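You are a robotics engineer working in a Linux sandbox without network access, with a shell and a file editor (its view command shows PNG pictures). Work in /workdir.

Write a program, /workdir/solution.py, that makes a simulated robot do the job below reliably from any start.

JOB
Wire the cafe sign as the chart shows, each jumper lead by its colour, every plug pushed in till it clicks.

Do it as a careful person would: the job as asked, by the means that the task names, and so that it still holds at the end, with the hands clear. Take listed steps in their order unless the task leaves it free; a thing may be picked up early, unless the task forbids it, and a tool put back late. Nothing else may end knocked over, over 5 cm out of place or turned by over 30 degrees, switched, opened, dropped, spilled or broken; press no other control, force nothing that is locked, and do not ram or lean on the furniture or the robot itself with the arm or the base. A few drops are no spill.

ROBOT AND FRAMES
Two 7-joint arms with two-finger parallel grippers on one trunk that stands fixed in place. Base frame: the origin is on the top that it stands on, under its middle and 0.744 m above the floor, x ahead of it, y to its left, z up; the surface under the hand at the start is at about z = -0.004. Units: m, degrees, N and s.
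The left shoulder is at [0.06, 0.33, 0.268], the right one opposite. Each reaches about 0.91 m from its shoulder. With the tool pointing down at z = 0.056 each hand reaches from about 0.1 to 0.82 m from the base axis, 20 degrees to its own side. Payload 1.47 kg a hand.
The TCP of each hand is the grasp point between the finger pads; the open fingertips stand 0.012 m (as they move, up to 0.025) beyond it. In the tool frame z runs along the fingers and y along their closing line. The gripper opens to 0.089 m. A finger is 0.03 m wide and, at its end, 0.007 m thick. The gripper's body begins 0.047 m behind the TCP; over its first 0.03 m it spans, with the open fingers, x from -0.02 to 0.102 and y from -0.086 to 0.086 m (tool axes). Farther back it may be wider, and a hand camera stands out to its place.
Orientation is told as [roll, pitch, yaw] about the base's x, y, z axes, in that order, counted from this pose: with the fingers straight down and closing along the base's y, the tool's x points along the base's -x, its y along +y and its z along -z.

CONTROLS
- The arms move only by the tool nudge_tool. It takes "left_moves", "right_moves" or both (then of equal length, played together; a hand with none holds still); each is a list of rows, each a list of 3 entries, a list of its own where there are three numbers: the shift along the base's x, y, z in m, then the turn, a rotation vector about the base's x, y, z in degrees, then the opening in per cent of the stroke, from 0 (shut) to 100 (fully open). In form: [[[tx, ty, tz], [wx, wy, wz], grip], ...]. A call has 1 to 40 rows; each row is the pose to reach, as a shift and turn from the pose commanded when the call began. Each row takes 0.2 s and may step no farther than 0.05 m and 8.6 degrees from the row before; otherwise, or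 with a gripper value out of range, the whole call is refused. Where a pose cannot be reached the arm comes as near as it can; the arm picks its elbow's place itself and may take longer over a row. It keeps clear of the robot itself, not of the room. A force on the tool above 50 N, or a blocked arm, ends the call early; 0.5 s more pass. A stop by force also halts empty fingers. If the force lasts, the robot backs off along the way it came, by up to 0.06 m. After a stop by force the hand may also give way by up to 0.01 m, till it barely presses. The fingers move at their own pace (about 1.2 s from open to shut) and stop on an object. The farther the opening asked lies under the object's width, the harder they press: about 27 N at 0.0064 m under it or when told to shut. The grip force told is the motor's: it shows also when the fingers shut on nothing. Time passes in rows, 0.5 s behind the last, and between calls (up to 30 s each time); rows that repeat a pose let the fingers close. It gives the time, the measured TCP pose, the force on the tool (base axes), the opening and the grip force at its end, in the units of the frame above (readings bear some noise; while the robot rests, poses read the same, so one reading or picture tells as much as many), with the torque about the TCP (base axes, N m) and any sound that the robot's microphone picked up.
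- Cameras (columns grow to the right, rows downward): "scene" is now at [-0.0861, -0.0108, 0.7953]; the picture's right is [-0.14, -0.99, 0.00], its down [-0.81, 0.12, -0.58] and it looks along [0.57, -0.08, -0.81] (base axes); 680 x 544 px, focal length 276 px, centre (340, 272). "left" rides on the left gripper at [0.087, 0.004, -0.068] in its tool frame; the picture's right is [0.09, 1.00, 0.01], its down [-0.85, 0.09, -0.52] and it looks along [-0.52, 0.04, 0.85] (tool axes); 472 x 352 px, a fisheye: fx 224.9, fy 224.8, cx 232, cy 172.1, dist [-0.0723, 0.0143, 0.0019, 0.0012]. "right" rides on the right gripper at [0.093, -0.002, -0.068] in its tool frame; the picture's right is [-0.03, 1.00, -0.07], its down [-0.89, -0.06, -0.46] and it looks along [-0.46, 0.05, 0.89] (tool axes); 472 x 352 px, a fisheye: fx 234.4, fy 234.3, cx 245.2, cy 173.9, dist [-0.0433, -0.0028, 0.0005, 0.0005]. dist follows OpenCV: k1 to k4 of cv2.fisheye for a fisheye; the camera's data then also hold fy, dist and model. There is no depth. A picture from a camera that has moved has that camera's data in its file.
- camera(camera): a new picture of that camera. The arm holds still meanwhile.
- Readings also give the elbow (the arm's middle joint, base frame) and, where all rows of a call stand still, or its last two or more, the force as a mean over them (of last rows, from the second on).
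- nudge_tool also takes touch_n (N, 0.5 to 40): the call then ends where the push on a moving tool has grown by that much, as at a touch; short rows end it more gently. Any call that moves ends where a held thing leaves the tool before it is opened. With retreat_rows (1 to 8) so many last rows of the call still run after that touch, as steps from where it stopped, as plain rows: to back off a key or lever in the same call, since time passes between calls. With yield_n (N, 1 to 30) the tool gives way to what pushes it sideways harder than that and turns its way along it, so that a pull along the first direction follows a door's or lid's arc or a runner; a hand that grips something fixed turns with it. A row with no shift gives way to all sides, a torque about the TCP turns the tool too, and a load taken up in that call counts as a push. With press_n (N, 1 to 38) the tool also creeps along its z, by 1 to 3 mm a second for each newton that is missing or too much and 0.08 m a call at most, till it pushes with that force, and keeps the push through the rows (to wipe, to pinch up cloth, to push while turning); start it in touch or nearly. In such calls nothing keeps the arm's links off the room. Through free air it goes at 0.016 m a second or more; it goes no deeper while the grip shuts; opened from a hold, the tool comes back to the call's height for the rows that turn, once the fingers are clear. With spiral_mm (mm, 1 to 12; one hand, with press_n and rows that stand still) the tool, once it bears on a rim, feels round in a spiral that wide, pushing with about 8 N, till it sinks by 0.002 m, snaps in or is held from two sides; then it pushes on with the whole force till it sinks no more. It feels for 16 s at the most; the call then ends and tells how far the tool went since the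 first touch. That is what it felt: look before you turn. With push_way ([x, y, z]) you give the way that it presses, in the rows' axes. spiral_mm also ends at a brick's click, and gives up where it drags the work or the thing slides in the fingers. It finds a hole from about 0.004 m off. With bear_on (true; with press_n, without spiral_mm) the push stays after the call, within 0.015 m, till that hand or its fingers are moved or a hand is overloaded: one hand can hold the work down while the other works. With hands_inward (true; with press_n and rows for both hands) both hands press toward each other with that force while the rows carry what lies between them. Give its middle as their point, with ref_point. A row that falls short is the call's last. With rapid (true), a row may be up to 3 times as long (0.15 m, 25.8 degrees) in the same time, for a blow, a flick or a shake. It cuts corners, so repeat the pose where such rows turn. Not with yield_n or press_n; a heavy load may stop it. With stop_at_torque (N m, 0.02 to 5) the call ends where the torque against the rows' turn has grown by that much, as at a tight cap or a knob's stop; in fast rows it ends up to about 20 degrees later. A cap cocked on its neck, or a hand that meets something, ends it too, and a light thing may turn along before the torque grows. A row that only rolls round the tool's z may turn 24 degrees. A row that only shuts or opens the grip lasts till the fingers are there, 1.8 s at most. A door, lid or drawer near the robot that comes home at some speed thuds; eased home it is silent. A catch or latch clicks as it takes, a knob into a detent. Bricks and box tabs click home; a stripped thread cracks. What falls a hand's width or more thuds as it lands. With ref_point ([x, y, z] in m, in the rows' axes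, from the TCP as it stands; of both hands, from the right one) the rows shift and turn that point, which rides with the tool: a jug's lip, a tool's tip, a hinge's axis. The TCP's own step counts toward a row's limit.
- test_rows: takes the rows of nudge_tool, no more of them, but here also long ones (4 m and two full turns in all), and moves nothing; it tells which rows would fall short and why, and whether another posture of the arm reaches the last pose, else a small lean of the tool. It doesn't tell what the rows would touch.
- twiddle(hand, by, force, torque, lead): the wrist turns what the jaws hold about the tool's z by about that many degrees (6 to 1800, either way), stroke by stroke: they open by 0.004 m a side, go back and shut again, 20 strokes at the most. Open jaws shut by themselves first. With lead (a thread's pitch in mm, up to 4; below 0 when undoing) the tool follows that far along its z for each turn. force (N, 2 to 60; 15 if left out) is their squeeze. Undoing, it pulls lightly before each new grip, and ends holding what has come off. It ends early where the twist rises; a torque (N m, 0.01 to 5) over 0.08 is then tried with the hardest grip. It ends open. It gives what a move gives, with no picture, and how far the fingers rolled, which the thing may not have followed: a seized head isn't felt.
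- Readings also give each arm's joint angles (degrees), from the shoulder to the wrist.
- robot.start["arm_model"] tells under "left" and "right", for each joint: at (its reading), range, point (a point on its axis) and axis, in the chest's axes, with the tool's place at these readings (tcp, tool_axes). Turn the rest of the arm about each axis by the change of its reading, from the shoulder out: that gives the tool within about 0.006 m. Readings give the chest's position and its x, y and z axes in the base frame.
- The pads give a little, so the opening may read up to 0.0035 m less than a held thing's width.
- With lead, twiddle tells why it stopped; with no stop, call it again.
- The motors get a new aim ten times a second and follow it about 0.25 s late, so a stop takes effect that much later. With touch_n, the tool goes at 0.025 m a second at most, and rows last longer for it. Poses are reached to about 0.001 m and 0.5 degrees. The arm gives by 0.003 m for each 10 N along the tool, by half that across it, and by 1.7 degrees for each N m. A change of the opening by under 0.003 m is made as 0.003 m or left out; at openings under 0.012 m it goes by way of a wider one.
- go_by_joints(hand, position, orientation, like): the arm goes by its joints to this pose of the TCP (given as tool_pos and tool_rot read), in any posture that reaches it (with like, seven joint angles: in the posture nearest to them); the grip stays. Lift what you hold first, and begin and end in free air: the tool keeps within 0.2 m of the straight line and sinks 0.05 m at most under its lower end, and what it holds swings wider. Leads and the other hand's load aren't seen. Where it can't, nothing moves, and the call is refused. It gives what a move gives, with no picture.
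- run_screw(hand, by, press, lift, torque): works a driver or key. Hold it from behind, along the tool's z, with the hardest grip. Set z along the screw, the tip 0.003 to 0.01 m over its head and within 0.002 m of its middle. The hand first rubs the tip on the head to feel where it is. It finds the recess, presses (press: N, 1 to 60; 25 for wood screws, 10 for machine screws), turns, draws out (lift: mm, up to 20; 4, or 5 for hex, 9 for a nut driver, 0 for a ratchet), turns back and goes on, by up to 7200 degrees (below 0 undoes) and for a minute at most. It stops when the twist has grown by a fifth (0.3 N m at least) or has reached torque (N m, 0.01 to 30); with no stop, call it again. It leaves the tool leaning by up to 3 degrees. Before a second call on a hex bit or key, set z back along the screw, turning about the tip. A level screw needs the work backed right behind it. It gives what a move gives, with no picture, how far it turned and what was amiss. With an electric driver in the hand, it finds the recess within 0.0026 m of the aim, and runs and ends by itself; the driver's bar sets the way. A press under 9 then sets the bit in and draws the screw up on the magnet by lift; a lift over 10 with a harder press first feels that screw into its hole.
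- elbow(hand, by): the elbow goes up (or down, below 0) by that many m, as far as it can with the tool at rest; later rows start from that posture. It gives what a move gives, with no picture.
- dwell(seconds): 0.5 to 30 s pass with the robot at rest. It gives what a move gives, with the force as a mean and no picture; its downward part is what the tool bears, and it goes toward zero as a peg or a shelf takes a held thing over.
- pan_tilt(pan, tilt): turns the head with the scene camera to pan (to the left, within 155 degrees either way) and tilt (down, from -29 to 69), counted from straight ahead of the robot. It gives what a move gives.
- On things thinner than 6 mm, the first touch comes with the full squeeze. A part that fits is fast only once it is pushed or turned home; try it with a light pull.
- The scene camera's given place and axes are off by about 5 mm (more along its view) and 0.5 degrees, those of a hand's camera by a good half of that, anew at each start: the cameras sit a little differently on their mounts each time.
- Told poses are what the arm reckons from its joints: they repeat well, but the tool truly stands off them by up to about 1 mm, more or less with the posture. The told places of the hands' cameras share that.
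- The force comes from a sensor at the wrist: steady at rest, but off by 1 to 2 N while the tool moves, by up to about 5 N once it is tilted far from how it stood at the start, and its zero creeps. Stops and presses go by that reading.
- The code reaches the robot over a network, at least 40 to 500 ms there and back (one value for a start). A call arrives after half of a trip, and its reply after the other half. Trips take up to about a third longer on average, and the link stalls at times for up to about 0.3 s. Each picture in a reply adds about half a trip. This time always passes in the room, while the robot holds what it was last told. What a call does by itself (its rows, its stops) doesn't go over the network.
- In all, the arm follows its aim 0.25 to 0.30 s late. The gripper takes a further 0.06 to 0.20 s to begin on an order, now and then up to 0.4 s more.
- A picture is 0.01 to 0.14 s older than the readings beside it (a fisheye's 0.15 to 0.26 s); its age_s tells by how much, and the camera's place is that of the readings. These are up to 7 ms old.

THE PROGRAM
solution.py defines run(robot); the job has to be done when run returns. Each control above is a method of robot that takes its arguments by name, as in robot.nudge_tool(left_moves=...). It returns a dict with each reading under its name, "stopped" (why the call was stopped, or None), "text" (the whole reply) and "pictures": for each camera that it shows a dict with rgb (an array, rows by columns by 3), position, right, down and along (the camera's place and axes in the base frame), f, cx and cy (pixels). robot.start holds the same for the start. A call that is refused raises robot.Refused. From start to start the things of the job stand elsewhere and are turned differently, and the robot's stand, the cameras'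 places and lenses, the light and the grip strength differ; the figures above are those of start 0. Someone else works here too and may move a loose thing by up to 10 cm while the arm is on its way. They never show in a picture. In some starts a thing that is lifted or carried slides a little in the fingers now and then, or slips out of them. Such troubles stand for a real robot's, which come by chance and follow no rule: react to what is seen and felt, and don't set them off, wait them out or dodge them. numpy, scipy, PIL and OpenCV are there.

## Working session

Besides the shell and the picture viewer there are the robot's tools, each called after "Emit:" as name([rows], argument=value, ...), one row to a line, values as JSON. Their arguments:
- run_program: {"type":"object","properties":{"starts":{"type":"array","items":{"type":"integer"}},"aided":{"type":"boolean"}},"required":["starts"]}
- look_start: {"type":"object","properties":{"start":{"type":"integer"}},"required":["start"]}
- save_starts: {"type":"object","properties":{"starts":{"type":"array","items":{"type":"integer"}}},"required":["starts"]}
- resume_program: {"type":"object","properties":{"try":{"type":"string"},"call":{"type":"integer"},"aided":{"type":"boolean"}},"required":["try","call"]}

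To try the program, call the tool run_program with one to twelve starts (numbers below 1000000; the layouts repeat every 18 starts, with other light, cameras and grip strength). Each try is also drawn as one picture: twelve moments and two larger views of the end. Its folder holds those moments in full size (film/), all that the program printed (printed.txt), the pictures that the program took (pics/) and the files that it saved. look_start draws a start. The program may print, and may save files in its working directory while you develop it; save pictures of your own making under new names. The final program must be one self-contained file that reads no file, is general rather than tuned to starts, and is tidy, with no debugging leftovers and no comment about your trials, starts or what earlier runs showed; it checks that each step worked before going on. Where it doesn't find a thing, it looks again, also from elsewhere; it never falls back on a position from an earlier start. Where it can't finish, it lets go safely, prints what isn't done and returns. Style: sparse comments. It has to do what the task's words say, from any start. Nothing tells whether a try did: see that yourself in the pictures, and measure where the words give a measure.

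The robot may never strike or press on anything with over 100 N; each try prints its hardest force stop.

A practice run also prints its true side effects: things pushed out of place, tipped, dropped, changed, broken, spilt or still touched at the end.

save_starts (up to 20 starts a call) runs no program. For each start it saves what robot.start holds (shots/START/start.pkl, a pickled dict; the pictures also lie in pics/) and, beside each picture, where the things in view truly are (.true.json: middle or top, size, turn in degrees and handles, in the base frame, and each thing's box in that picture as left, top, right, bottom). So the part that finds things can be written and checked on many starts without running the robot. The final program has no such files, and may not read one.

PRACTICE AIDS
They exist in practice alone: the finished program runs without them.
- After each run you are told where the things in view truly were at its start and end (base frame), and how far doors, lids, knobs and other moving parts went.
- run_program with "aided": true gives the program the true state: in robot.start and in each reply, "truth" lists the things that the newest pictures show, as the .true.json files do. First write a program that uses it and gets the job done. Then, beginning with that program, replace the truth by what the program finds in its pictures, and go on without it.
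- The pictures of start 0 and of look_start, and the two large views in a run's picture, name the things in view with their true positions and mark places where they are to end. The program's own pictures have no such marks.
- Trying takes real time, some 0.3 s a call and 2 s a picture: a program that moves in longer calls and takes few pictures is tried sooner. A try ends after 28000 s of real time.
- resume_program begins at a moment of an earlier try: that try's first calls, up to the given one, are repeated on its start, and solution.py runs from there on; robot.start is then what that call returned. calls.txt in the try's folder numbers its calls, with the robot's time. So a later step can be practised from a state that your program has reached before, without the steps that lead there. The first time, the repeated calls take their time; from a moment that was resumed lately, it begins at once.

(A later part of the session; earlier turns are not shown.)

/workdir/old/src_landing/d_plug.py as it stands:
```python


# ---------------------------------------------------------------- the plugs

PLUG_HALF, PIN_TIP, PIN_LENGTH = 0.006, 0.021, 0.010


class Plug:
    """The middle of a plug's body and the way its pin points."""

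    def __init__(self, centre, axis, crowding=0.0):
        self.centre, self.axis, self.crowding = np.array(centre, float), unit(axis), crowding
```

```bash
cd /workdir && cat src/g_hold.py src/d_plug.py
```

```text
# ---------------------------------------------------------------- holding and plugging

class Hold:
    """A plug's seat between the fingertips: its middle and its axis in the tool's frame."""

    def __init__(self, centre, axis):
        self.centre, self.axis = np.array(centre, float), unit(axis)
        self.upright, self.failed = -np.arctan2(axis[0], axis[2]), False

    @classmethod
    def of(cls, plug, pose):
        return cls((plug.centre - pose[0]) @ pose[1], plug.axis @ pose[1])

    def around(self, plug, azimuth, off=0.0):
        """The tool's pose that gives this hold of the plug, shifted by off."""
        axes = tool_axes(azimuth, self.upright)
        normal = np.cross(axes @ self.axis, plug.axis)
        axes = turn(unit(normal) * np.arctan2(norm(normal), plug.axis @ axes @ self.axis)) @ axes
        return plug.centre + off - axes @ self.centre, axes

    def pose(self, centre, azimuth, tilt=None):
        """The tool's pose with the plug at this place: pin down, unless the tool's tilt is given."""
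        if tilt is None:
            return self.around(Plug(centre, -UP), azimuth)
        return centre - tool_axes(azimuth, tilt) @ self.centre, tool_axes(azimuth, tilt)

    def plug(self, pose):
        return Plug(pose[0] + pose[1] @ self.centre, pose[1] @ self.axis)

    def tip(self, pose):
        return pose[0] + pose[1] @ (self.centre + PIN_TIP * self.axis)

    def is_fit(self):
        """Whether the fingers have enough of the plug, and they and the camera stay off the sign when it is home."""
        corner = FINGER_CORNER - self.centre
        return (not self.failed and 0.45 < -self.upright < 0.8 and corner @ self.axis < 0.0105
                and corner[0] > 0 and corner[2] > -0.005 * self.axis[2])


# The tilts that a plug which sticks in its socket is rocked to, and how hard it is pushed at each.
ROCKING = [(0, 20), (0.07, 20), (-0.07, 20), (0, 30), (0.06, 30), (0.13, 30), (-0.09, 30), (-0.03, 42), (0.05, 42)]
ENTERED = 0.0022
FINGER_CORNER = np.array([0.015, 0, 0.025])
ACROSS = Hold((0, 0, 0.0225), (1, 0, 0))
ALONG = Hold((0.0074, 0, 0.0224), (0.616, 0, 0.788))
CORNER = Hold(FINGER_CORNER, ALONG.axis)


class Funnel:
    """Where a socket's funnel-shaped mouth probably is, given the places at which the pin stuck."""

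    def __init__(self, hole, lean):
        steps = np.arange(-30, 31) * 0.0003
        self.places = lattice(hole, heading(lean), heading(lean + np.pi / 2), steps, steps)
        self.levels = hole[2] + PRINT_LEVEL + steps
        spread = 1 + (steps[:, None] / 0.003) ** 2 + (steps / 0.0018) ** 2
        self.odds = spread[..., None] ** -2.5 * (1 + (steps / 0.0016) ** 2) ** -2

    def stuck_at(self, tip):
        off = norm((self.places - tip)[..., :2])[..., None]
        due = self.levels - 0.8 * np.maximum(0.003 - off, 0)
        self.odds *= (np.exp(-0.5 * ((tip[2] - due) / 0.0003) ** 2) + 0.002) * np.interp(off, (0.0005, 0.0028), (0.05, 1))

    def aim(self):
        chance = ndimage.gaussian_filter(self.odds.sum(-1), 2)
        x, y, _ = self.places[np.unravel_index(chance.argmax(), chance.shape)]
        return np.array([x, y, self.levels[self.odds.sum((0, 1)).argmax()]])


def push_down(rig, hand, hold, level):
    """Pushes a plug down, giving way sideways, till it clicks or sticks; then takes the load off.

    Gives where the pin's tip got to, and whether that is inside a hole in a top at about this level."""
    rest, (start, axes) = rig.force(hand), rig.pose(hand)
    asked, drift = (level - 0.003 - hold.tip((start, axes))[2]) * UP, np.zeros(3)
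    rig.shift(hand, asked, 0.001, rest=2)
    stage, touch = 0, -np.inf
    for _ in range(80):
        force, (place, axes) = rig.force(hand) - rest, rig.pose(hand)
        tip = hold.tip((place, axes))
        if force[2] > 2.5:
            touch = max(touch, tip[2])
        depth = max(level - tip[2], 2 * (touch - tip[2]))
        if rig.clicked or level - tip[2] > 0.016 or (force[2] > 14 and depth < ENTERED):
            break
        aside, rock = force * (1, 1, 0), np.eye(3)
        if force[2] < ROCKING[stage][1]:
            drift += 0.00004 * aside
            step = 0.00025 * aside + (norm(aside) < 3) * (drift - 0.0018 * UP)
        elif stage < (2 if depth < 2 * ENTERED else len(ROCKING) - 1):
            stage += 1
            rock = turn((ROCKING[stage][0] - ROCKING[stage - 1][0]) * axes[:, 1])
            step = tip + rock @ (place - tip) - place
        else:
            break
        rig.nudge({hand: between([(place, axes), (place + step, rock @ axes)], swing=0.03) + [(place + step, rock @ axes)] * 2})
        asked += step
    say('push', 's' if rig.clicked else 'N', 'stage', stage, 'force', force)
    rig.shift(hand, rig.pose(hand)[0] - start - asked, 0.004, rest=2)
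    return tip, depth > ENTERED


# ---------------------------------------------------------------- the plugs

PLUG_HALF, PIN_TIP = 0.006, 0.0203
ROUNDING = 0.0015
BODY = np.array([PLUG_HALF, PLUG_HALF, 0.0113]) - ROUNDING
# Along the axis, half width, weight and whether it has the lead's colour: pin, sleeve and cable.
ROUND_PARTS = np.array([(0.0155, 0.0019, 0.6, 0), (0.0184, 0.0018, 0.6, 0), (-0.0155, 0.0033, 1, 1),
                        (-0.0194, 0.0026, 1, 1), (-0.0238, 0.0019, 0.7, 1)])
CHROMA = np.array([1, -0.5 + 0.866j, -0.5 - 0.866j], np.complex64)


class Plug:
    """The middle of a plug's body, the way its pin points and how well the pictures bear that out."""

    def __init__(self, centre, axis, flat=None, score=0.0):
        self.centre, self.axis, self.flat, self.score = np.array(centre, float), unit(axis), flat, score


def ramp(value, start, end):
    return np.clip((value - start) / (end - start), 0, 1)


def tint(rgb, colour):
    """How much each pixel looks like a lead of this colour."""
    bright = rgb.max(-1)
    chroma = rgb @ CHROMA / (bright + 10)
    if colour == "white":
        return ramp(abs(chroma), 0.3, 0.13) * ramp(bright, 45, 130)
    share = chroma / (COLOURS[colour] @ CHROMA / max(COLOURS[colour]))
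    return ramp(abs(share), 0.15, 0.85) * ramp(abs(np.angle(share)), 0.55, 0.2)


class Sighting:
    """A picture made ready to be compared with plugs of one colour."""

    def __init__(self, view, colour):
        self.view, self.layers = view, {}
        self.tint = np.float32(tint(blur(view.rgb, 0.5), colour))
        self.clear = np.ones_like(self.tint)

    def past_fingers(self, pose, opening):
        """Leaves out what the nearer finger of a tool in this pose hides."""
        place, axes = pose
        side = np.sign((self.view.eye - place) @ axes[:, 1])
        corners = itertools.product((-0.016, 0.016), side * (opening / 2 + np.array([0, 0.008])), (-0.02, 0.026))
        pixels = self.view.pixel(place + np.array(list(corners)) @ axes.T)
        self.clear = blur(cv2.fillConvexPoly(self.clear, cv2.convexHull(np.int32(pixels.round())), 0.0), 1)
        return self

    def layer(self, width):
        if width not in self.layers:
            level = np.sqrt(blur(self.view.rgb, 0.55 * width) + 10) / 6
            chroma = 1.5 * (level @ CHROMA)
            self.layers[width] = np.float32(np.dstack([level.mean(-1), chroma.real, chroma.imag, blur(self.tint, 0.45 * width)]))
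        return self.layers[width]

    def outline(self, centres, frames):
        """Points round the plugs as the camera sees them, with their outward normals, weights and colouring."""
        normals = np.cross(unit(centres - self.view.eye)[:, None], frames)
        lengths, normals = norm(normals), unit(normals)
        flanks = np.sign(np.round(normals @ np.swapaxes(frames, 1, 2), 6)) * BODY @ frames + ROUNDING * normals
        axis, across = frames[:, 2], normals[:, 2]
        parts = [(PIN_TIP * axis, axis, 0.6 * lengths[:, 2], 0)]
        for side in (1, -1):
            parts += [(side * flanks[:, 2] + t * axis, side * across, lengths[:, 2], 1) for t in np.linspace(-0.008, 0.008, 5)]
            parts += [(t * axis + side * r * across, side * across, weight * lengths[:, 2], dyed) for t, r, weight, dyed in ROUND_PARTS]
            for i, t in itertools.product((0, 1), (-0.0042, 0, 0.0042)):
                point = side * flanks[:, i] + t * frames[:, i]
                free = ramp(abs(dot(point, across)) + 0.0025 * (dot(point, axis) > 0), 0.002, 0.005)
                parts.append((point, side * normals[:, i], lengths[:, i] * free, 1))
        points, normals, weights, dyed = zip(*parts)
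        return centres[:, None] + np.stack(points, 1), np.stack(normals, 1), np.stack(weights, 1), np.array(dyed), across

    def score(self, centres, frames, slack):
        """How well plugs in these poses match, give or take the slack."""
        points, normals, weights, dyed, across = self.outline(centres, frames)
        pixel = norm(centres[0] - self.view.eye) / self.view.focal[0]
        width = max(round(slack / pixel), 1)
        layer, step = self.layer(width), max(slack, 0.9 * pixel) * normals
        jump = self.view.sample(points - step, layer) - self.view.sample(points + step, layer)
        edge = dot(jump[..., :3], jump[..., :3]) ** 0.75
        shown = weights * self.view.sample(points, self.clear)
        rim = dot(shown, 0.7 * edge / (edge + 0.05) + 0.8 * dyed * jump[..., 3]) / (0.8 * shown + 0.2 * weights).sum(1)
        spots = np.array(list(itertools.product((-0.0075, -0.0025, 0.0025, 0.0075), (-0.003, 0.003))))
        spots = centres[:, None] + spots @ np.stack([frames[:, 2], across], 1)
        face, shown = self.view.sample(spots, layer), self.view.sample(spots, self.clear)
        rough = (norm(face[:, 2:, :3] - face[:, :-2, :3]) * shown[:, 2:] * shown[:, :-2]).mean(1)
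        dye = dot(face[..., 3], shown) / (shown.sum(1) + 0.1)
        return (rim - 1.5 * rough) * ramp(dye, 0.1, 0.45) * self.view.sees(centres, 8)


def agreement(sightings, centres, frames, slack, doubt):
    """How well plugs in these poses match the pictures; doubt tells how unlikely poses are in themselves."""
    parts = zip(*(np.array_split(values, 1 + len(values) // 4000) for values in (centres, frames)))
    return np.concatenate([np.mean([s.score(*part, slack) for s in sightings], 0) - doubt(*part) for part in parts])


def plug_frames(axes, flats):
    """Rows of two side normals and the axis."""
    flats = unit(flats - axes * dot(flats, axes)[..., None])
    return np.stack([flats, np.cross(axes, flats), axes], -2)


def fit_plug(sightings, centre, frame, doubt, rounds=14):
    """The best matching plug near this pose."""
    random = np.random.default_rng(0)
    mean, spread = np.zeros(6), np.diag([0.0025] * 3 + [0.16, 0.16, 0.45]) ** 2
    for slack in 0.002 * 0.8 ** np.arange(rounds):
        tries = random.multivariate_normal(mean, spread, 260)
        tries[0] = mean
        centres = centre + tries[:, :3]
        frames = turn(-tries[:, 3:] * UP) @ turn(-tries[:, 3:] * (1, 1, 0)) @ frame
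        scores = agreement(sightings, centres, frames, slack, doubt)
        best = tries[np.argsort(-scores)[:26]]
        spread = 0.3 * spread + 0.7 * (best - mean).T @ (best - mean) / len(best)
        mean = best.mean(0)
    return Plug(centres[0], frames[0, 2], frames[0, 0], scores[0])


def find_plugs(sightings, places, frames, doubt, most):
    """The plugs that match best near any of these places in any of these attitudes."""
    centres, frames = np.repeat(places, len(frames), 0), np.tile(frames, (len(places), 1, 1))
    scores = agreement(sightings, centres, frames, 0.0028, doubt)
    plugs = []
    for _ in range(most):
        k = scores.argmax()
        plugs.append(fit_plug(sightings, centres[k], frames[k], doubt))
        scores[(norm(centres - centres[k]) < 0.012) & (frames[:, 2] @ frames[k, 2] > 0.5)] = -np.inf
    plugs.sort(key=lambda plug: -plug.score)
    return [plug for k, plug in enumerate(plugs) if all(norm(plug.centre - other.centre) > 0.012 for other in plugs[:k])]


def find_hanging(sightings, place):
    steps = np.arange(-11, 12) * 0.004
    places = np.array([p for p in itertools.product(steps, steps, steps[4:-4]) if norm(p) < 0.045]) + place
    axes = unit([0.27 * heading(angle) - UP for angle in np.radians(range(0, 360, 60))] + [-UP])

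    def doubt(centres, frames):
        return 0.03 * (norm(centres - place) / 0.04) ** 2 + 0.1 * (1 + frames[:, 2, 2])

    return find_plugs(sightings, places, plug_frames(axes, heading(0.4)), doubt, 5)[0]


def find_lying(sighting, backdrop, place, reach, ground, screens):
    """The plugs within reach of a place that no screen hides and that aren't just the backdrop's print.

    ground gives the height of what lies under points."""
    view, steps = sighting.view, np.arange(-reach, reach, 0.003)
    grid = lattice(place, *np.eye(3)[:2], steps, steps)
    grid[..., 2] = ground(grid) + PLUG_HALF
    dye = view.sample(grid, sighting.tint) * view.sees(grid, 8)
    edges = ndimage.gaussian_gradient_magnitude(view.sample(grid), (0.5, 0.5, 0)).max(-1)
    places = grid[(blur(dye, 0.9) > 0.3) & (ndimage.maximum_filter(edges, 5) > 4)]
    for screen in screens:
        places = places[box_distance(np.linspace(places, view.eye, 30), screen).min(0) > 0.003]
    if not len(places):
        return []
    printed = blur(ndimage.maximum_filter(ramp(backdrop.tint, 0.3, 0.7), 7), 3)

    def doubt(centres, frames):
        height = centres[:, 2] - ground(centres) - PLUG_HALF
        uneven = (height / 0.001) ** 2 + (frames[:, 2, 2] / 0.08) ** 2 + (frames[:, :2, 2].prod(1) / 0.3) ** 2
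        behind = centres + (centres - view.eye) * PLUG_HALF / (view.eye[2] - centres[:, 2:])
        return 0.03 * np.log1p(uneven) + backdrop.view.sample(behind[:, None], printed)[:, 0]

    axes = np.array([heading(angle) for angle in np.radians(range(0, 360, 15))])
    return find_plugs([sighting], places, plug_frames(axes, UP), doubt, 8)


def find_held(sightings, due, across):
    """The plug that is due between the fingers; their own camera alone doesn't tell how far off it is."""
    frame = plug_frames(due.axis, across)
    firm = 1 if len(sightings) > 1 else 30

    def doubt(centres, frames):
        off, lean = (centres - due.centre) @ frame.T / (0.0015, 0.005, 0.006), frames[:, 2] @ frame[:2].T / (0.05, 0.1)
        return 0.02 * (dot(off ** 2, (1, firm, 1)) + dot(np.log1p(lean ** 2), (1, firm)))

    steps = np.arange(-7, 8) * 0.002
    places = lattice(due.centre, frame[1], frame[2], steps, steps).reshape(-1, 3)
    frames = np.array([turn((0, 0, roll)) @ turn((pitch, 0, 0)) @ frame for roll in (0, 0.78) for pitch in (-0.3, 0, 0.3)])
    fits = [fit_plug(sightings, due.centre, start, doubt) for start in frames[1::3]]
    return max(fits + find_plugs(sightings, places, frames, doubt, 2), key=lambda plug: plug.score)


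def footholds(view, plug):
    """Places round a lying plug for the open fingers, each after how much else lies under them there; the freest first."""
    across, along = np.cross(UP, plug.axis), np.arange(-16, 17) / 1000
    beside = np.concatenate([np.arange(-23, -13), np.arange(14, 24)]) / 1000
    floor = np.median(view.sample(lattice(plug.centre, plug.axis, across, along, beside)), (0, 1))
    places = []
    for back, aside in itertools.product((0, 0.005, 0.01), (0, 0.003, -0.003, 0.006, -0.006)):
        place = plug.centre - back * plug.axis + aside * across
        odd = norm(view.sample(lattice(place, plug.axis, across, along, beside)) - floor)
        places.append((ramp(odd, 25, 70).mean() + 3 * back + 5 * abs(aside), place))
    return sorted(places, key=lambda item: item[0])
```

```bash
cd /workdir && cat src/a_geom.py src/f_rig.py
```

```text
"""Wires the cafe sign with its jumper leads, as the chart shows."""
import functools
import itertools

import cv2
import numpy as np
from PIL import Image, ImageDraw, ImageFont
from scipy import ndimage
from scipy.optimize import least_squares, linear_sum_assignment
from scipy.sparse.csgraph import dijkstra
from scipy.spatial.transform import Rotation

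HANDS = ("left", "right")
SIDE = {"left": 1.0, "right": -1.0}
OTHER = {"left": "right", "right": "left"}
UP = np.array([0.0, 0.0, 1.0])
TOOL_DOWN = np.diag([-1.0, 1.0, -1.0])
STROKE = 0.0888
COLOURS = {"red": (0.85, 0.16, 0.13), "yellow": (0.95, 0.8, 0.1), "green": (0.15, 0.62, 0.27),
           "blue": (0.14, 0.32, 0.85), "white": (1.0, 1.0, 1.0)}


class Trouble(Exception):
    """A step that didn't work."""


# ---------------------------------------------------------------- geometry

def unit(v):
    v = np.asarray(v, float)
    return v / (np.linalg.norm(v, axis=-1, keepdims=True) + 1e-12)


def norm(v):
    return np.linalg.norm(v, axis=-1)


def dot(a, b):
    return (a * b).sum(-1)


def heading(angle):
    return np.array([np.cos(angle), np.sin(angle), 0.0])


def bearing(v):
    return float(np.arctan2(v[1], v[0]))


def wrap(angle):
    return (angle + np.pi) % (2 * np.pi) - np.pi


def turn(vector):
    return Rotation.from_rotvec(vector).as_matrix()


def turn_vector(matrix):
    return Rotation.from_matrix(matrix).as_rotvec()


def tool_axes(azimuth, tilt):
    """The tool with its camera side to the azimuth and its fingers tilted that way."""
    way = heading(azimuth)
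    x = way * np.cos(tilt) + UP * np.sin(tilt)
    z = way * np.sin(tilt) - UP * np.cos(tilt)
    return np.column_stack([x, np.cross(z, x), z])


def box_distance(points, box):
    centre, axes, half = box
    out = np.abs((points - centre) @ axes) - half
    return norm(np.maximum(out, 0)) + np.minimum(out.max(-1), 0)


class View:
    """A picture with its camera's place."""

    def __init__(self, picture):
        self.rgb = np.asarray(picture["rgb"], np.float32)
        self.eye = np.array(picture["position"], float)
        axes = np.column_stack([picture[k] for k in ("right", "down", "along")])
        self.axes = Rotation.from_matrix(axes).as_matrix()
        self.told = (self.eye, self.axes)
        self.focal = np.array([picture["f"], picture.get("fy", picture["f"])], float)
        self.centre = np.array([picture["cx"], picture["cy"]], float)
        self.dist = picture.get("dist")

    def remount(self, error):
        eye, axes = self.told
        self.eye = eye + axes @ error[:3]
        self.axes = axes @ turn(error[3:])
        return self

    def _stretch(self, angle):
        k, a = self.dist, angle * angle
        return 1 + a * (k[0] + a * (k[1] + a * (k[2] + a * k[3])))

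    def pixel(self, points):
        c = (np.asarray(points, float) - self.eye) @ self.axes
        if self.dist is None:
            scale = 1 / np.maximum(c[..., 2], 1e-3)
        else:
            off = np.hypot(c[..., 0], c[..., 1]) + 1e-12
            angle = np.minimum(np.arctan2(off, c[..., 2]), 1.5)
            scale = angle * self._stretch(angle) / off
        return self.centre + self.focal * c[..., :2] * scale[..., None]

    def ray(self, pixels):
        xy = (np.asarray(pixels, float) - self.centre) / self.focal
        off = norm(xy)[..., None] + 1e-12
        angle = np.arctan(off)
        if self.dist is not None:
            for _ in range(12):
                angle = np.minimum(off / self._stretch(angle), 1.5)
        return np.concatenate([np.sin(angle) * xy / off, np.cos(angle)], -1) @ self.axes.T

    def sees(self, points, margin=2):
        uv = self.pixel(points)
        size = np.array(self.rgb.shape[1::-1])
        ahead = unit(np.asarray(points) - self.eye) @ self.axes[:, 2] > 0.54
        return ahead & np.all((uv >= margin) & (uv < size - 1 - margin), -1)

    def sample(self, points, image=None):
        """The image's values at a 2-D array of points."""
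        uv = self.pixel(points).astype(np.float32)
        image = self.rgb if image is None else image
        return cv2.remap(image, uv[..., 0], uv[..., 1], cv2.INTER_LINEAR)


def lattice(origin, down, across, rows, columns):
    return origin + rows[:, None, None] * down + columns[None, :, None] * across


def blur(image, sigma):
    return cv2.GaussianBlur(image, (0, 0), sigma)



PARKED = np.radians([45, -28, -65, 112, -24, 84, -10])


def in_step(ways, stride=0.03, swing=0.12, parts=None):
    """Each hand's way through its poses in short steps, without the first; the hands keep in step."""
    steps = {hand: [] for hand in ways}
    for legs in zip(*(zip(way, way[1:]) for way in ways.values())):
        moves = [(p, q - p, a, turn_vector(b @ a.T)) for (p, a), (q, b) in legs]
        n = parts or int(np.ceil(max(max(norm(shift) / stride, norm(twist) / swing, 1) for _, shift, _, twist in moves)))
        for hand, (place, shift, axes, twist) in zip(ways, moves):
            steps[hand] += [(place + shift * k / n, turn(twist * k / n) @ axes) for k in range(1, n + 1)]
    return steps


def between(poses, *limits, **options):
    return in_step({None: poses}, *limits, **options)[None]


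def shortfall(value, enough):
    return np.maximum(1 - value / enough, 0) ** 2


class Rig:
    """The robot, and its ways around what stands near it."""

    def __init__(self, robot):
        self.robot, self.state, self.clicked = robot, dict(robot.start), False
        self.arms = {hand: Arm(hand, robot.start) for hand in HANDS}
        self.opening = {hand: self.state[hand + "_opening"] for hand in HANDS}
        self.mount = {camera: np.zeros(6) for camera in (*HANDS, "scene")}
        self.table, self.tall, self.low, self.arches = 0.0, [], [], []

    def furnish(self, sign, chart, wired=()):
        """Notes what the arms have to keep clear of: the work, the head's mast, the wall behind and the table's ends."""
        self.table = sign.origin[2] - SIGN_HEIGHT * sign.scale
        room = [((-0.09, 0, 0.45), (0.07, 0.07, 0.45)), ((-1.16, 0, 0), (1, 2, 2)),
                ((0, 1.84, 0), (2, 1, 2)), ((0, -1.84, 0), (2, 1, 2))]
        self.tall = chart.boxes() + [(np.array(centre), np.eye(3), np.array(half)) for centre, half in room]
        self.low = sign.boxes() + [((self.table - 0.5) * UP, np.eye(3), np.array([2, 2, 0.5]))]
        self.arches = []
        for ends in wired:
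            a, b = map(sign.socket, ends)
            self.arches.append(((a + b) / 2, turn(bearing(b - a) * UP), np.array([norm(b - a) / 2 + 0.006, 0.006, 0.11])))

    def call(self, control, **arguments):
        reply = getattr(self.robot, control)(**arguments)
        self.state.update(reply)
        self.clicked |= any(sound in str(reply.get("heard")) for sound in ("snap", "click"))
        return reply

    def pose(self, hand):
        return told_pose(self.state, hand)

    def joints(self, hand):
        return np.radians(self.state[hand + "_joint angles"])

    def force(self, hand):
        return np.array(self.state[hand + "_contact_force"], float)

    def look(self, camera):
        return View(self.call("camera", camera=camera)["pictures"][camera]).remount(self.mount[camera])

    def room(self, hand, q):
        """The room to spare between an arm and what stands still, for rows of joint angles."""
        arm = self.arms[hand]
        balls, radii, link = arm.bulk(q), arm.radii, arm.link
        room = [(box_distance(balls, box) - radii - margin)[:, link > 0].min(1)
                for boxes, margin in ((self.tall, 0.03), (self.low + self.arches, np.where(link < 6, 0.03, 0.003)))
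                for box in boxes]
        for near, far, margin in ((link <= 1, link >= 4, 0.015), (link == 2, link >= 5, 0.015), (link == 3, link == 6, 0)):
            room.append(gaps(balls[:, near], radii[near], balls[:, far], radii[far]) - margin)
        return np.min(room, 0)

    def apart(self, hand, q, other_q):
        arm, other = self.arms[hand], self.arms[OTHER[hand]]
        return gaps(arm.bulk(q), arm.radii, other.bulk(other_q), other.radii)

    def leeway(self, hand, q, other_q):
        return np.minimum(self.room(hand, q), self.apart(hand, q, other_q) - 0.04)

    def strain(self, hand, q):
        """How awkward rows of joint angles are to work in, with the other arm parked."""
        arm = self.arms[hand]
        room, agility = self.leeway(hand, q, PARKED), arm.agility(q)
        spare = np.minimum(q - arm.low, arm.high - q).min(1)
        cost = 3 * shortfall(room, 0.015) + 6 * shortfall(agility, 0.12) + 2 * shortfall(spare, 0.4)
        return np.where((room > 0) & (agility > 0.035) & (spare > 0.1), cost, np.inf)

    def entries(self, hand, poses):
        """The costs of working along these poses and the postures at the first to do it from, the easiest first."""
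        arm = self.arms[hand]
        q = arm.postures(*poses[-1])
        cost = self.strain(hand, q) if len(q) else np.zeros(0)
        q, cost = q[np.isfinite(cost)], cost[np.isfinite(cost)]
        if len(q) and len(poses) > 1:
            some = slice(None, None, 1 + len(q) // 24)
            trail = arm.follow(q[some], between(poses[::-1], 0.04, 0.16))
            strains = self.strain(hand, trail.reshape(-1, 7)).reshape(len(trail), -1)
            q, cost = trail[-1], cost[some] + strains.max(0) / 2
        cost = cost + 0.08 * norm(q - self.joints(hand))
        return [(cost[k], q[k]) for k in np.argsort(cost) if np.isfinite(cost[k])]

    def can_glide(self, ways):
        """Whether the hands can go through these poses from where they are."""
        steps = in_step({hand: [self.pose(hand)] * 2 + way for hand, way in ways.items()})
        trails = {hand: self.joints(hand)[None] for hand in HANDS}
        spare = []
        for hand, poses in steps.items():
            arm = self.arms[hand]
            q = trails[hand] = arm.follow(trails[hand], poses)[:, 0]
            spare += [self.room(hand, q), arm.agility(q) - 0.04, np.minimum(q - arm.low, arm.high - q).min(1) - 0.06,
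                      -norm(arm.pose(q)[0] - [place for place, _ in poses])]
        spare.append(self.apart("left", trails["left"], trails["right"]) - 0.015)
        return all(values.min() > min(values[0], 0) - 0.002 for values in spare)

    def _open_way(self, hand, a, b, height, lean):
        q = np.linspace(a, b, int(np.abs(b - a).max() / 0.06) + 2)
        place, axes = self.arms[hand].pose(q)
        if place[:, 2].min() < min(height, place[[0, -1], 2].min() - 0.01):
            return False
        if axes[:, 2, 2].max() > max(-np.cos(lean), axes[[0, -1], 2, 2].max() + 0.05):
            return False
        room = self.leeway(hand, q, self.joints(OTHER[hand]))
        return room.min() > min(0.01, room[[0, -1]].min() - 0.003)

    def route(self, hand, goal, height, lean):
        """Postures on a free way to the goal, with the tool above a height and leaning little."""
        arm, ends = self.arms[hand], np.array([self.joints(hand), goal])
        if self._open_way(hand, *ends, height, lean):
            return ends
        places = [place + (height + up) * UP for place in np.linspace(*arm.pose(ends)[0] * (1, 1, 0), 3) for up in (0.05, 0.14)]
        vias = np.vstack([arm.postures(place, tool_axes(azimuth, 0))[::4] for azimuth in np.radians(range(0, 360, 45))
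                          for place in places + [np.array([0.42, SIDE[hand] * 0.3, max(height + 0.05, 0.38)])]])
        nodes = np.vstack([ends, vias[self.leeway(hand, vias, self.joints(OTHER[hand])) > 0.015]])
        lengths = 1 + norm(nodes[:, None] - nodes) ** 1.5
        for _ in range(500):
            onward, path = dijkstra(lengths, indices=1, return_predecessors=True)[1], [0]
            while onward[path[-1]] >= 0:
                path.append(onward[path[-1]])
            blocked = [leg for leg in zip(path, path[1:]) if not self._open_way(hand, *nodes[list(leg)], height, lean)]
            if not blocked:
                break
            for a, b in blocked:
                lengths[a, b] = lengths[b, a] = np.inf
        if blocked or path[-1] != 1:
            raise Trouble(f"the {hand} arm finds no free way")
        return nodes[path]

    def travel(self, hand, goal, height=0.2, lean=1.5):
        corners = self.route(hand, goal, self.table + height, lean)
        for a, b in zip(corners, corners[1:]):
            for q in np.linspace(a, b, int(np.ceil(np.abs(b - a).max() / 0.7 - 0.15)) + 1)[1:]:
                places, axes = self.arms[hand].pose(np.linspace(self.joints(hand), q, 5)[1:])
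                angles = Rotation.from_matrix(axes[-1] @ TOOL_DOWN).as_euler("xyz", degrees=True)
                try:
                    stopped = self.call("go_by_joints", hand=hand, position=places[-1].tolist(),
                                        orientation=angles.tolist(), like=np.degrees(q).tolist())["stopped"]
                except self.robot.Refused:
                    stopped = self.glide({hand: list(zip(places, axes))})
                if stopped:
                    raise Trouble(f"the {hand} arm was stopped: {stopped}")

    def nudge(self, steps, **options):
        """Moves the hands through poses that lie a row apart."""
        for hand, poses in steps.items():
            place, axes = self.pose(hand)
            grip = float(np.clip(100 * self.opening[hand] / STROKE, 0, 100))
            options[hand + "_moves"] = [[(p - place).tolist(), np.degrees(turn_vector(a @ axes.T)).tolist(), grip]
                                        for p, a in poses]
        return self.call("nudge_tool", **options)

    def shift(self, hand, by, stride=0.03, rest=0, **options):
        place, axes = self.pose(hand)
        steps = between([(place, axes), (place + by, axes)], stride)
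        return self.nudge({hand: steps + steps[-1:] * rest}, **options)

    def glide(self, ways, stride=0.03):
        """Moves the hands through free air along straight lines."""
        steps = in_step({hand: [self.pose(hand), *way] for hand, way in ways.items()}, stride)
        for first in range(0, max(map(len, steps.values()), default=0), 40):
            part = {hand: poses[first:first + 40] for hand, poses in steps.items()}
            reply = self.nudge(part)
            if reply["stopped"] or any(norm(self.pose(hand)[0] - part[hand][-1][0]) > 0.012 for hand in part):
                raise Trouble(reply["stopped"] or "a hand fell short")

    def grip(self, hand, opening):
        self.opening[hand] = opening
        self.nudge({hand: [self.pose(hand)] * 3})
        return self.state[hand + "_opening"]

    def park(self, *hands):
        """Gets these arms out of the way; tells whether any had to move."""
        out = [hand for hand in hands if np.abs(self.joints(hand) - PARKED).max() > 0.15]
        for hand in out:
            self.travel(hand, PARKED)
        return bool(out)

    def look_at(self, hand, target, distance, azimuth, tilt, play=20):
        """A picture of the target along about this line of sight (degrees), if the camera can get there."""
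        self.park(OTHER[hand])
        lines = np.radians(list(itertools.product((azimuth - play, azimuth, azimuth + play), (tilt - 4, tilt + 4))))
        ways = [way for line in lines for way in self.entries(hand, [self.arms[hand].viewpoint(target, distance, *line)])]
        if not ways:
            return None
        self.travel(hand, min(ways, key=lambda way: way[0])[1])
        self.call("dwell", seconds=0.5)
        return self.look(hand)
```

```bash
cd /workdir && sed -n 283,300p src/h_job.py; cat src/e_arm.py; cat dev/hooks.py dev/brief.sh dev/catches.py dev/tr.sh build.sh
```

```text
            left = rig.pose(hand)[0][2] - below[0][2]
            say('touch', left - 0.011, (place - plug.centre) @ above[1])
            rig.shift(hand, 0.0025 * UP)
            if left < 0.0125:
                return

    def shut(self, hand, hold):
        self.holds[hand] = hold
        self.rig.grip(hand, 0)
        return self.has_plug(hand)

    def has_plug(self, hand):
        return 0.009 < self.rig.state[hand + "_opening"] < 0.021

    def approach(self, hand, plug, twirled, twirls):
        """By how much more to twirl the hanging lead, and the azimuth from which to take its plug then."""
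        course, holder = self.courses[hand], self.rig.pose(OTHER[hand])


# ---------------------------------------------------------------- the arms

def spin(axis, angles):
    k = np.cross(np.eye(3), axis)
    return np.eye(3) + np.sin(angles)[:, None, None] * k + (1 - np.cos(angles))[:, None, None] * (k @ k)


def twists(axes):
    """For a chain of square axes, the angle at each between its two neighbours."""
    before, at, after = axes[..., :-2, :], axes[..., 1:-1, :], axes[..., 2:, :]
    return np.arctan2(dot(np.cross(before, after), at), dot(before, after))


def gaps(a, radii_a, b, radii_b):
    """The least gap between two sets of balls."""
    square = dot(a, a)[..., :, None] + dot(b, b)[..., None, :] - 2 * a @ np.swapaxes(b, -1, -2)
    return (np.sqrt(np.maximum(square, 0)) - radii_a[:, None] - radii_b).min((-1, -2))


class Arm:
    """One arm's joints and bulk."""

    def __init__(self, hand, start):
        model = start["arm_model"][hand]
        chest, frame = np.array(start["chest position"]), np.array(start["chest axes"])
        self.mirror = -SIDE[hand]
        self.zero = np.radians(model["at"])
        self.low, self.high = np.radians(model["range"]).T
        self.low[[0, 5]] = 0  # beyond this the shoulder's housing swings in toward the chart, and the wrist flips
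        self.points = chest + np.array(model["point"]) @ frame
        self.axes = unit(np.array(model["axis"]) @ frame)
        self.tcp = chest + np.array(model["tcp"]) @ frame
        self.tool = (np.array(model["tool_axes"]) @ frame).T
        view = View(start["pictures"][hand])
        place, axes = told_pose(start, hand)
        self.eye, self.sight = (view.eye - place) @ axes, axes.T @ view.axes
        self._shape_links()
        self._shape_hand()

    def _shape_links(self):
        a = self.axes * self.mirror
        shoulder, elbow, wrist, flange = self.points[[1, 3, 5, 6]]
        capsules = [
            (0, shoulder - 0.2 * UP, shoulder, 0.06, 4),
            (1, shoulder + 0.08 * a[1], shoulder + 0.08 * a[1] + 0.13 * a[2], 0.05, 3),
            (1, shoulder + 0.025 * a[1] + 0.115 * a[2], shoulder - 0.01 * a[1] + 0.11 * a[2], 0.056, 2),
            (2, shoulder + 0.17 * a[2], elbow, 0.053, 3),
            (3, elbow - 0.065 * a[3], wrist - 0.28 * a[4] - 0.07 * a[3], 0.052, 3),
            (3, wrist - 0.27 * a[4], wrist - 0.16 * a[4], 0.053, 3),
            (4, wrist - 0.12 * a[4] - 0.03 * a[5], wrist - 0.07 * a[5], 0.043, 3),
            (5, wrist - 0.02 * a[5], (wrist + flange) / 2 - 0.04 * a[6], 0.045, 2),
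            (5, flange - 0.11 * a[6], flange - 0.02 * a[6], 0.042, 3)]
        self.link = np.concatenate([[link] * n for link, _, _, _, n in capsules])
        self.balls = np.concatenate([np.linspace(p, q, n) for _, p, q, _, n in capsules])
        self.radii = np.concatenate([[r] * n for _, _, _, r, n in capsules])

    def _shape_hand(self):
        camera = self.eye - 0.012 * self.sight[:, 2]
        balls = [(*camera, 0.019), (*(camera + (0.03, 0, -0.125)) / 2, 0.012), (0, 0, -0.145, 0.04),
                 (-0.046, 0, -0.093, 0.018), (-0.046, 0, -0.11, 0.018), (0, 0, -0.005, 0.016)]
        for s in (-1, 1):
            balls += [(0, s * 0.02, -0.08, 0.033), (0, s * 0.015, -0.11, 0.038),
                      (0, s * 0.03, -0.025, 0.018), (0, s * 0.047, -0.05, 0.018)]
        self.hand_balls, self.hand_radii = np.array(balls)[:, :3], np.array(balls)[:, 3]
        self.link = np.concatenate([self.link, [6] * len(balls)])
        self.balls = np.vstack([self.balls, self.tcp + self.hand_balls @ self.tool.T])
        self.radii = np.concatenate([self.radii, self.hand_radii])

    def frames(self, q):
        """Each link's turn and shift from the model's posture, for rows of joint angles."""
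        q = np.atleast_2d(q)
        turns, shifts = [np.broadcast_to(np.eye(3), (len(q), 3, 3))], [np.zeros((len(q), 3))]
        for point, axis, angles in zip(self.points, self.axes, (q - self.zero).T):
            turns.append(turns[-1] @ spin(axis, angles))
            shifts.append(shifts[-1] + (turns[-2] - turns[-1]) @ point)
        return np.stack(turns[1:], 1), np.stack(shifts[1:], 1)

    def pose(self, q):
        turns, shifts = self.frames(q)
        return turns[:, 6] @ self.tcp + shifts[:, 6], turns[:, 6] @ self.tool

    def bulk(self, q):
        turns, shifts = self.frames(q)
        return np.einsum("nmij,mj->nmi", turns[:, self.link], self.balls) + shifts[:, self.link]

    def jacobian(self, q):
        turns, shifts = self.frames(q)
        point = turns[:, 6:] @ self.tcp + shifts[:, 6:]
        axes = np.einsum("nkij,kj->nki", turns, self.axes)
        points = np.einsum("nkij,kj->nki", turns, self.points) + shifts
        return np.swapaxes(np.concatenate([np.cross(axes, point - points), axes], -1), 1, 2)

    def follow(self, q, poses):
        """The joint angles that the least motion from each row of q gives along these poses."""
        trail = []
        for place, axes in poses:
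            for _ in range(2):
                here, frame = self.pose(q)
                miss = np.hstack([place - here, turn_vector(axes @ np.swapaxes(frame, 1, 2))])
                j = self.jacobian(q)
                across = np.swapaxes(j, 1, 2)
                q = q + (across @ np.linalg.solve(j @ across + 1e-5 * np.eye(6), miss[..., None]))[..., 0]
            trail.append(q)
        return np.array(trail)

    def agility(self, q):
        """How far rows of joint angles are from a posture in which the tool loses a way to move."""
        j = self.jacobian(q) * np.repeat([1, 0.3], 3)[:, None]
        return np.sqrt(np.abs(np.linalg.eigvalsh(j @ np.swapaxes(j, 1, 2))[:, 0]))

    def viewpoint(self, target, distance, azimuth, tilt):
        """The tool's pose from which its camera sees the target clear of the fingers, along a line with this tilt."""
        line = self.sight @ unit([0, -0.3, 1])
        axes = tool_axes(azimuth, tilt - np.arctan2(line[0], line[2]))
        return target - axes @ (self.eye + distance * line), axes

    def _axes_at(self, place, axes, swivel, roll):
        """The joints' axes for a swivel of the elbow and a roll of the wrist about the tool."""
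        a = self.axes * self.mirror
        shoulder, elbow, wrist = self.points[[1, 3, 5]]
        upper, fore, z = elbow - shoulder, wrist - elbow, axes[:, 2]
        a6 = np.cos(roll)[..., None] * axes[:, 0] + np.sin(roll)[..., None] * axes[:, 1]
        back = wrist - self.tcp
        span = place + (back @ a[6]) * z + (back @ np.cross(a[5], a[6])) * np.cross(a6, z) - shoulder
        reach, way = norm(span), unit(span)
        level = unit(np.cross(way, UP))
        a4 = np.cos(swivel)[..., None] * level + np.sin(swivel)[..., None] * np.cross(way, level)

        def limb(this, other, axis, sign):
            cosine = (this @ this + reach ** 2 - other @ other) / (2 * norm(this) * reach)
            angle = np.arccos(np.where(abs(cosine) < 1, cosine, np.nan)) + np.arccos(unit(this) @ axis)
            return np.cos(angle)[..., None] * way + sign * np.sin(angle)[..., None] * np.cross(a4, way)

        return limb(upper, fore, a[2], 1), -self.mirror * a4, limb(fore, upper, a[4], -1), a6

    def postures(self, place, axes):
        """Joint angles, spread over all postures with the elbow up or out, that give this pose."""
        step = np.radians(10)
        swivel, roll = np.meshgrid(np.arange(-12, 13) * step, np.arange(37) * step, indexing="ij")
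        skew = dot(*self._axes_at(place, axes, swivel, roll)[2:])
        roots = []
        for i, j in ((1, 0), (0, 1)):
            here, there = skew[:25 - i, :37 - j], skew[i:, j:]
            hit = np.nonzero(here * there < 0)
            part = step * here[hit] / (here[hit] - there[hit])
            roots.append([swivel[hit] + i * part, roll[hit] + j * part])
        a3, a4, a5, a6 = self._axes_at(place, axes, *np.hstack(roots))
        ahead = heading(0)
        model = twists(np.vstack([ahead, self.axes * self.mirror, self.tool[:, 0]]))
        found = []
        for flip in (1, -1):
            chain = np.broadcast_arrays(ahead, UP, flip * unit(np.cross(UP, a3)), a3, a4, a5, a6, axes[:, 2], axes[:, 0])
            found.append(wrap(self.zero + self.mirror * (twists(np.stack(chain, 1)) - model)))
        q = np.vstack(found)
        return q[np.all((q > self.low + 0.06) & (q < self.high - 0.06), 1)]


def told_pose(reply, hand):
    angles = Rotation.from_euler("xyz", reply[hand + "_tool_rot"], degrees=True)
    return np.array(reply[hand + "_tool_pos"], float), angles.as_matrix() @ TOOL_DOWN



import pickle as _pickle, time as _time, traceback as _tb
class _Spy:
    colour = None
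    def __init__(s, robot):
        s._r = robot; s.start = robot.start; s.Refused = robot.Refused; s.n = 0; s.log = []; s.truth = {}
        s.out = open('trace.txt', 'w')
        s._note('start', {}, robot.start)
    def _note(s, name, kw, r):
        s.log.append((s.n, name, kw, {k: v for k, v in r.items() if k not in ('pictures', 'text')}))
        if r.get('truth'):
            for c in COLOURS:
                t = [x for x in r['truth'] if x['name'].startswith(c)]
                if len(t) == 3: s.truth[c] = t
        known = ('left_', 'right_', 'chest', 'head', 'pictures', 'text', 'truth', 'arm_model')
        odd = {k: v for k, v in r.items() if not k.startswith(known) and k not in ('t', 'taken') and 'allow a turn' not in k and v is not None}
        h = kw.get('hand') or kw.get('camera') or ('left' if 'left_moves' in kw else 'right' if 'right_moves' in kw else None)
        line = f"{s.n} t={r.get('t')} {name} {h} " + str({k: v for k, v in kw.items() if k in ('touch_n', 'press_n', 'spiral_mm')} or '')
        if h in HANDS and h+'_tool_pos' in r:
            line += f" {r[h+'_tool_pos']} {r[h+'_tool_rot']} F{r[h+'_contact_force']} op {r[h+'_opening']} g{r[h+'_grasp_force']}"
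            if name == 'go_by_joints': line += f" q{np.round(r[h+'_joint angles']).astype(int).tolist()} dq {np.abs(np.array(r[h+'_joint angles'])-kw['like']).max():.1f}"
        if s.colour in s.truth and name != 'camera': line += ' | ' + ' '.join(f"{x['centre']}y{x['yaw']:.0f}t{x['tilt']}" for x in s.truth[s.colour] if 'plug' in x['name'])
        s.out.write(line + (f' {odd}' if odd else '') + '\n'); s.out.flush()
    def say(s, *a):
        if a[0] == 'colour': s.colour = a[1]
        s.out.write('# ' + ' '.join(str(np.round(x, 4).tolist()) if isinstance(x, (np.ndarray, float, np.floating)) else str(x) for x in a) + '\n'); s.out.flush()
    def __getattr__(s, name):
        def f(**kw):
            try: r = getattr(s._r, name)(**kw)
            except s._r.Refused as e:
                s.n += 1; s.log.append((s.n, name, kw, str(e))); s.say(s.n, 'REFUSED', name, e); raise
            s.n += 1; s._note(name, kw, r); return r
        return f
SPY = None
def say(*a): SPY.say(*a)
_run = run
def run(robot):
    global SPY
    SPY = _Spy(robot); t = _time.process_time()
    try: _run(SPY)
    except Exception: say(_tb.format_exc()); print(_tb.format_exc()[-70:])
    finally:
        say('cpu', _time.process_time() - t); _pickle.dump(SPY.log, open('log.pkl', 'wb'))
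#!/bin/bash
# only what is out of the ordinary
python3 dev/rep.py "$@" | python3 -c "
import sys,re
for l in sys.stdin:
    def big(v,t): return max(abs(float(x)) for x in v.split())>t
    l=re.sub(r' hover\[([^]]*)\]T(\d+)',lambda m:m[0] if big(m[1],4.5) else '',l)
    l=re.sub(r' HANG\[([^]]*)\]T(\d+) t(\d+) s(\S+)',lambda m:m[0] if big(m[1],3) or abs(int(m[2])-int(m[3]))>5 else ' H'+m[2],l)
    l=re.sub(r' held(.)\[([^]]*)\]T(\d+)t(\d+)s(\S+)',lambda m:m[0] if big(m[2],3) or int(m[3])>8 or int(m[4])>8 else ' '+m[1]+m[3],l)
    l=re.sub(r'\{s0 (\d+)N\[[^]]*\]\}',r'(\1)',l)
    print(l.rstrip()[:${W:-700}])
"
# all logged catches: the cable's true shape before the hand came, and how far the plug was pushed
exec(open('/workdir/dev/data.py').read())
def catches(runs):
    out=[]
    for run in runs:
        log={n:rep for n,_,_,rep in pickle.load(open(f'{run}/log.pkl','rb'))}
        for l in open(run+'/trace.txt'):
            if l[0].isdigit(): n=int(l.split()[0]); w0=l.split()
            w=l.split()
            if l.startswith('# hang') and w[3]=='3' and n+2 in log:
                A=[np.array(eval(x)) for x in re.findall(r'\[[-0-9., e]+\]',l)]; h=w0[3]
                T=[[t for t in log[k].get('truth') or [] if t['name'].startswith(w[2])] for k in (n-1,n+2)]
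                if min(map(len,T))<3: continue
                low=[np.array(min((t['centre'] for t in x if 'plug' in t['name']),key=lambda c:c[2])) for x in T]
                cab=[np.array([t for t in x if 'lead' in t['name']][0]['corners']) for x in T]
                out.append(dict(run=run,n=n,hand=h,colour=w[2],plug=Plug(A[1],A[2]),true=low[0],after=low[1],cable=cab[0],cable2=cab[1],pose=told_pose(log[n+2],h),holder=told_pose(log[n+2],OTHER[h])))
    return out
if __name__=='__main__':
    C=catches(sorted(glob.glob('runs/019*')+glob.glob('runs/02*'))); pickle.dump([{**c,'plug':(c['plug'].centre,c['plug'].axis)} for c in C],open('tmp/catches.pkl','wb'))
    print(len(C),[len(c['cable']) for c in C][:20]); print(C[0]['cable'],C[0]['true'])
    print(sorted(round(1000*norm(c['after']-c['true'])) for c in C))
#!/bin/bash
# tr.sh run from to : compact trace
awk -v a=$2 -v b=$3 '$1!="#"{n=$1} n+0>=a && n+0<=b' runs/$1/trace.txt | sed 's/nudge_tool/N/; s/go_by_joints/J/; s/ left / L /; s/ right / R /; s/, /,/g; s/\b0\././g; s/ t=[0-9.None]*//; s/ q\[[^]]*\]//' | cut -c1-${4:-260}
#!/bin/bash
# usage: build.sh [extra dev files...]
cd /workdir; cat src/*.py "$@" > solution.py; python3 -m py_compile solution.py && wc -l solution.py
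```

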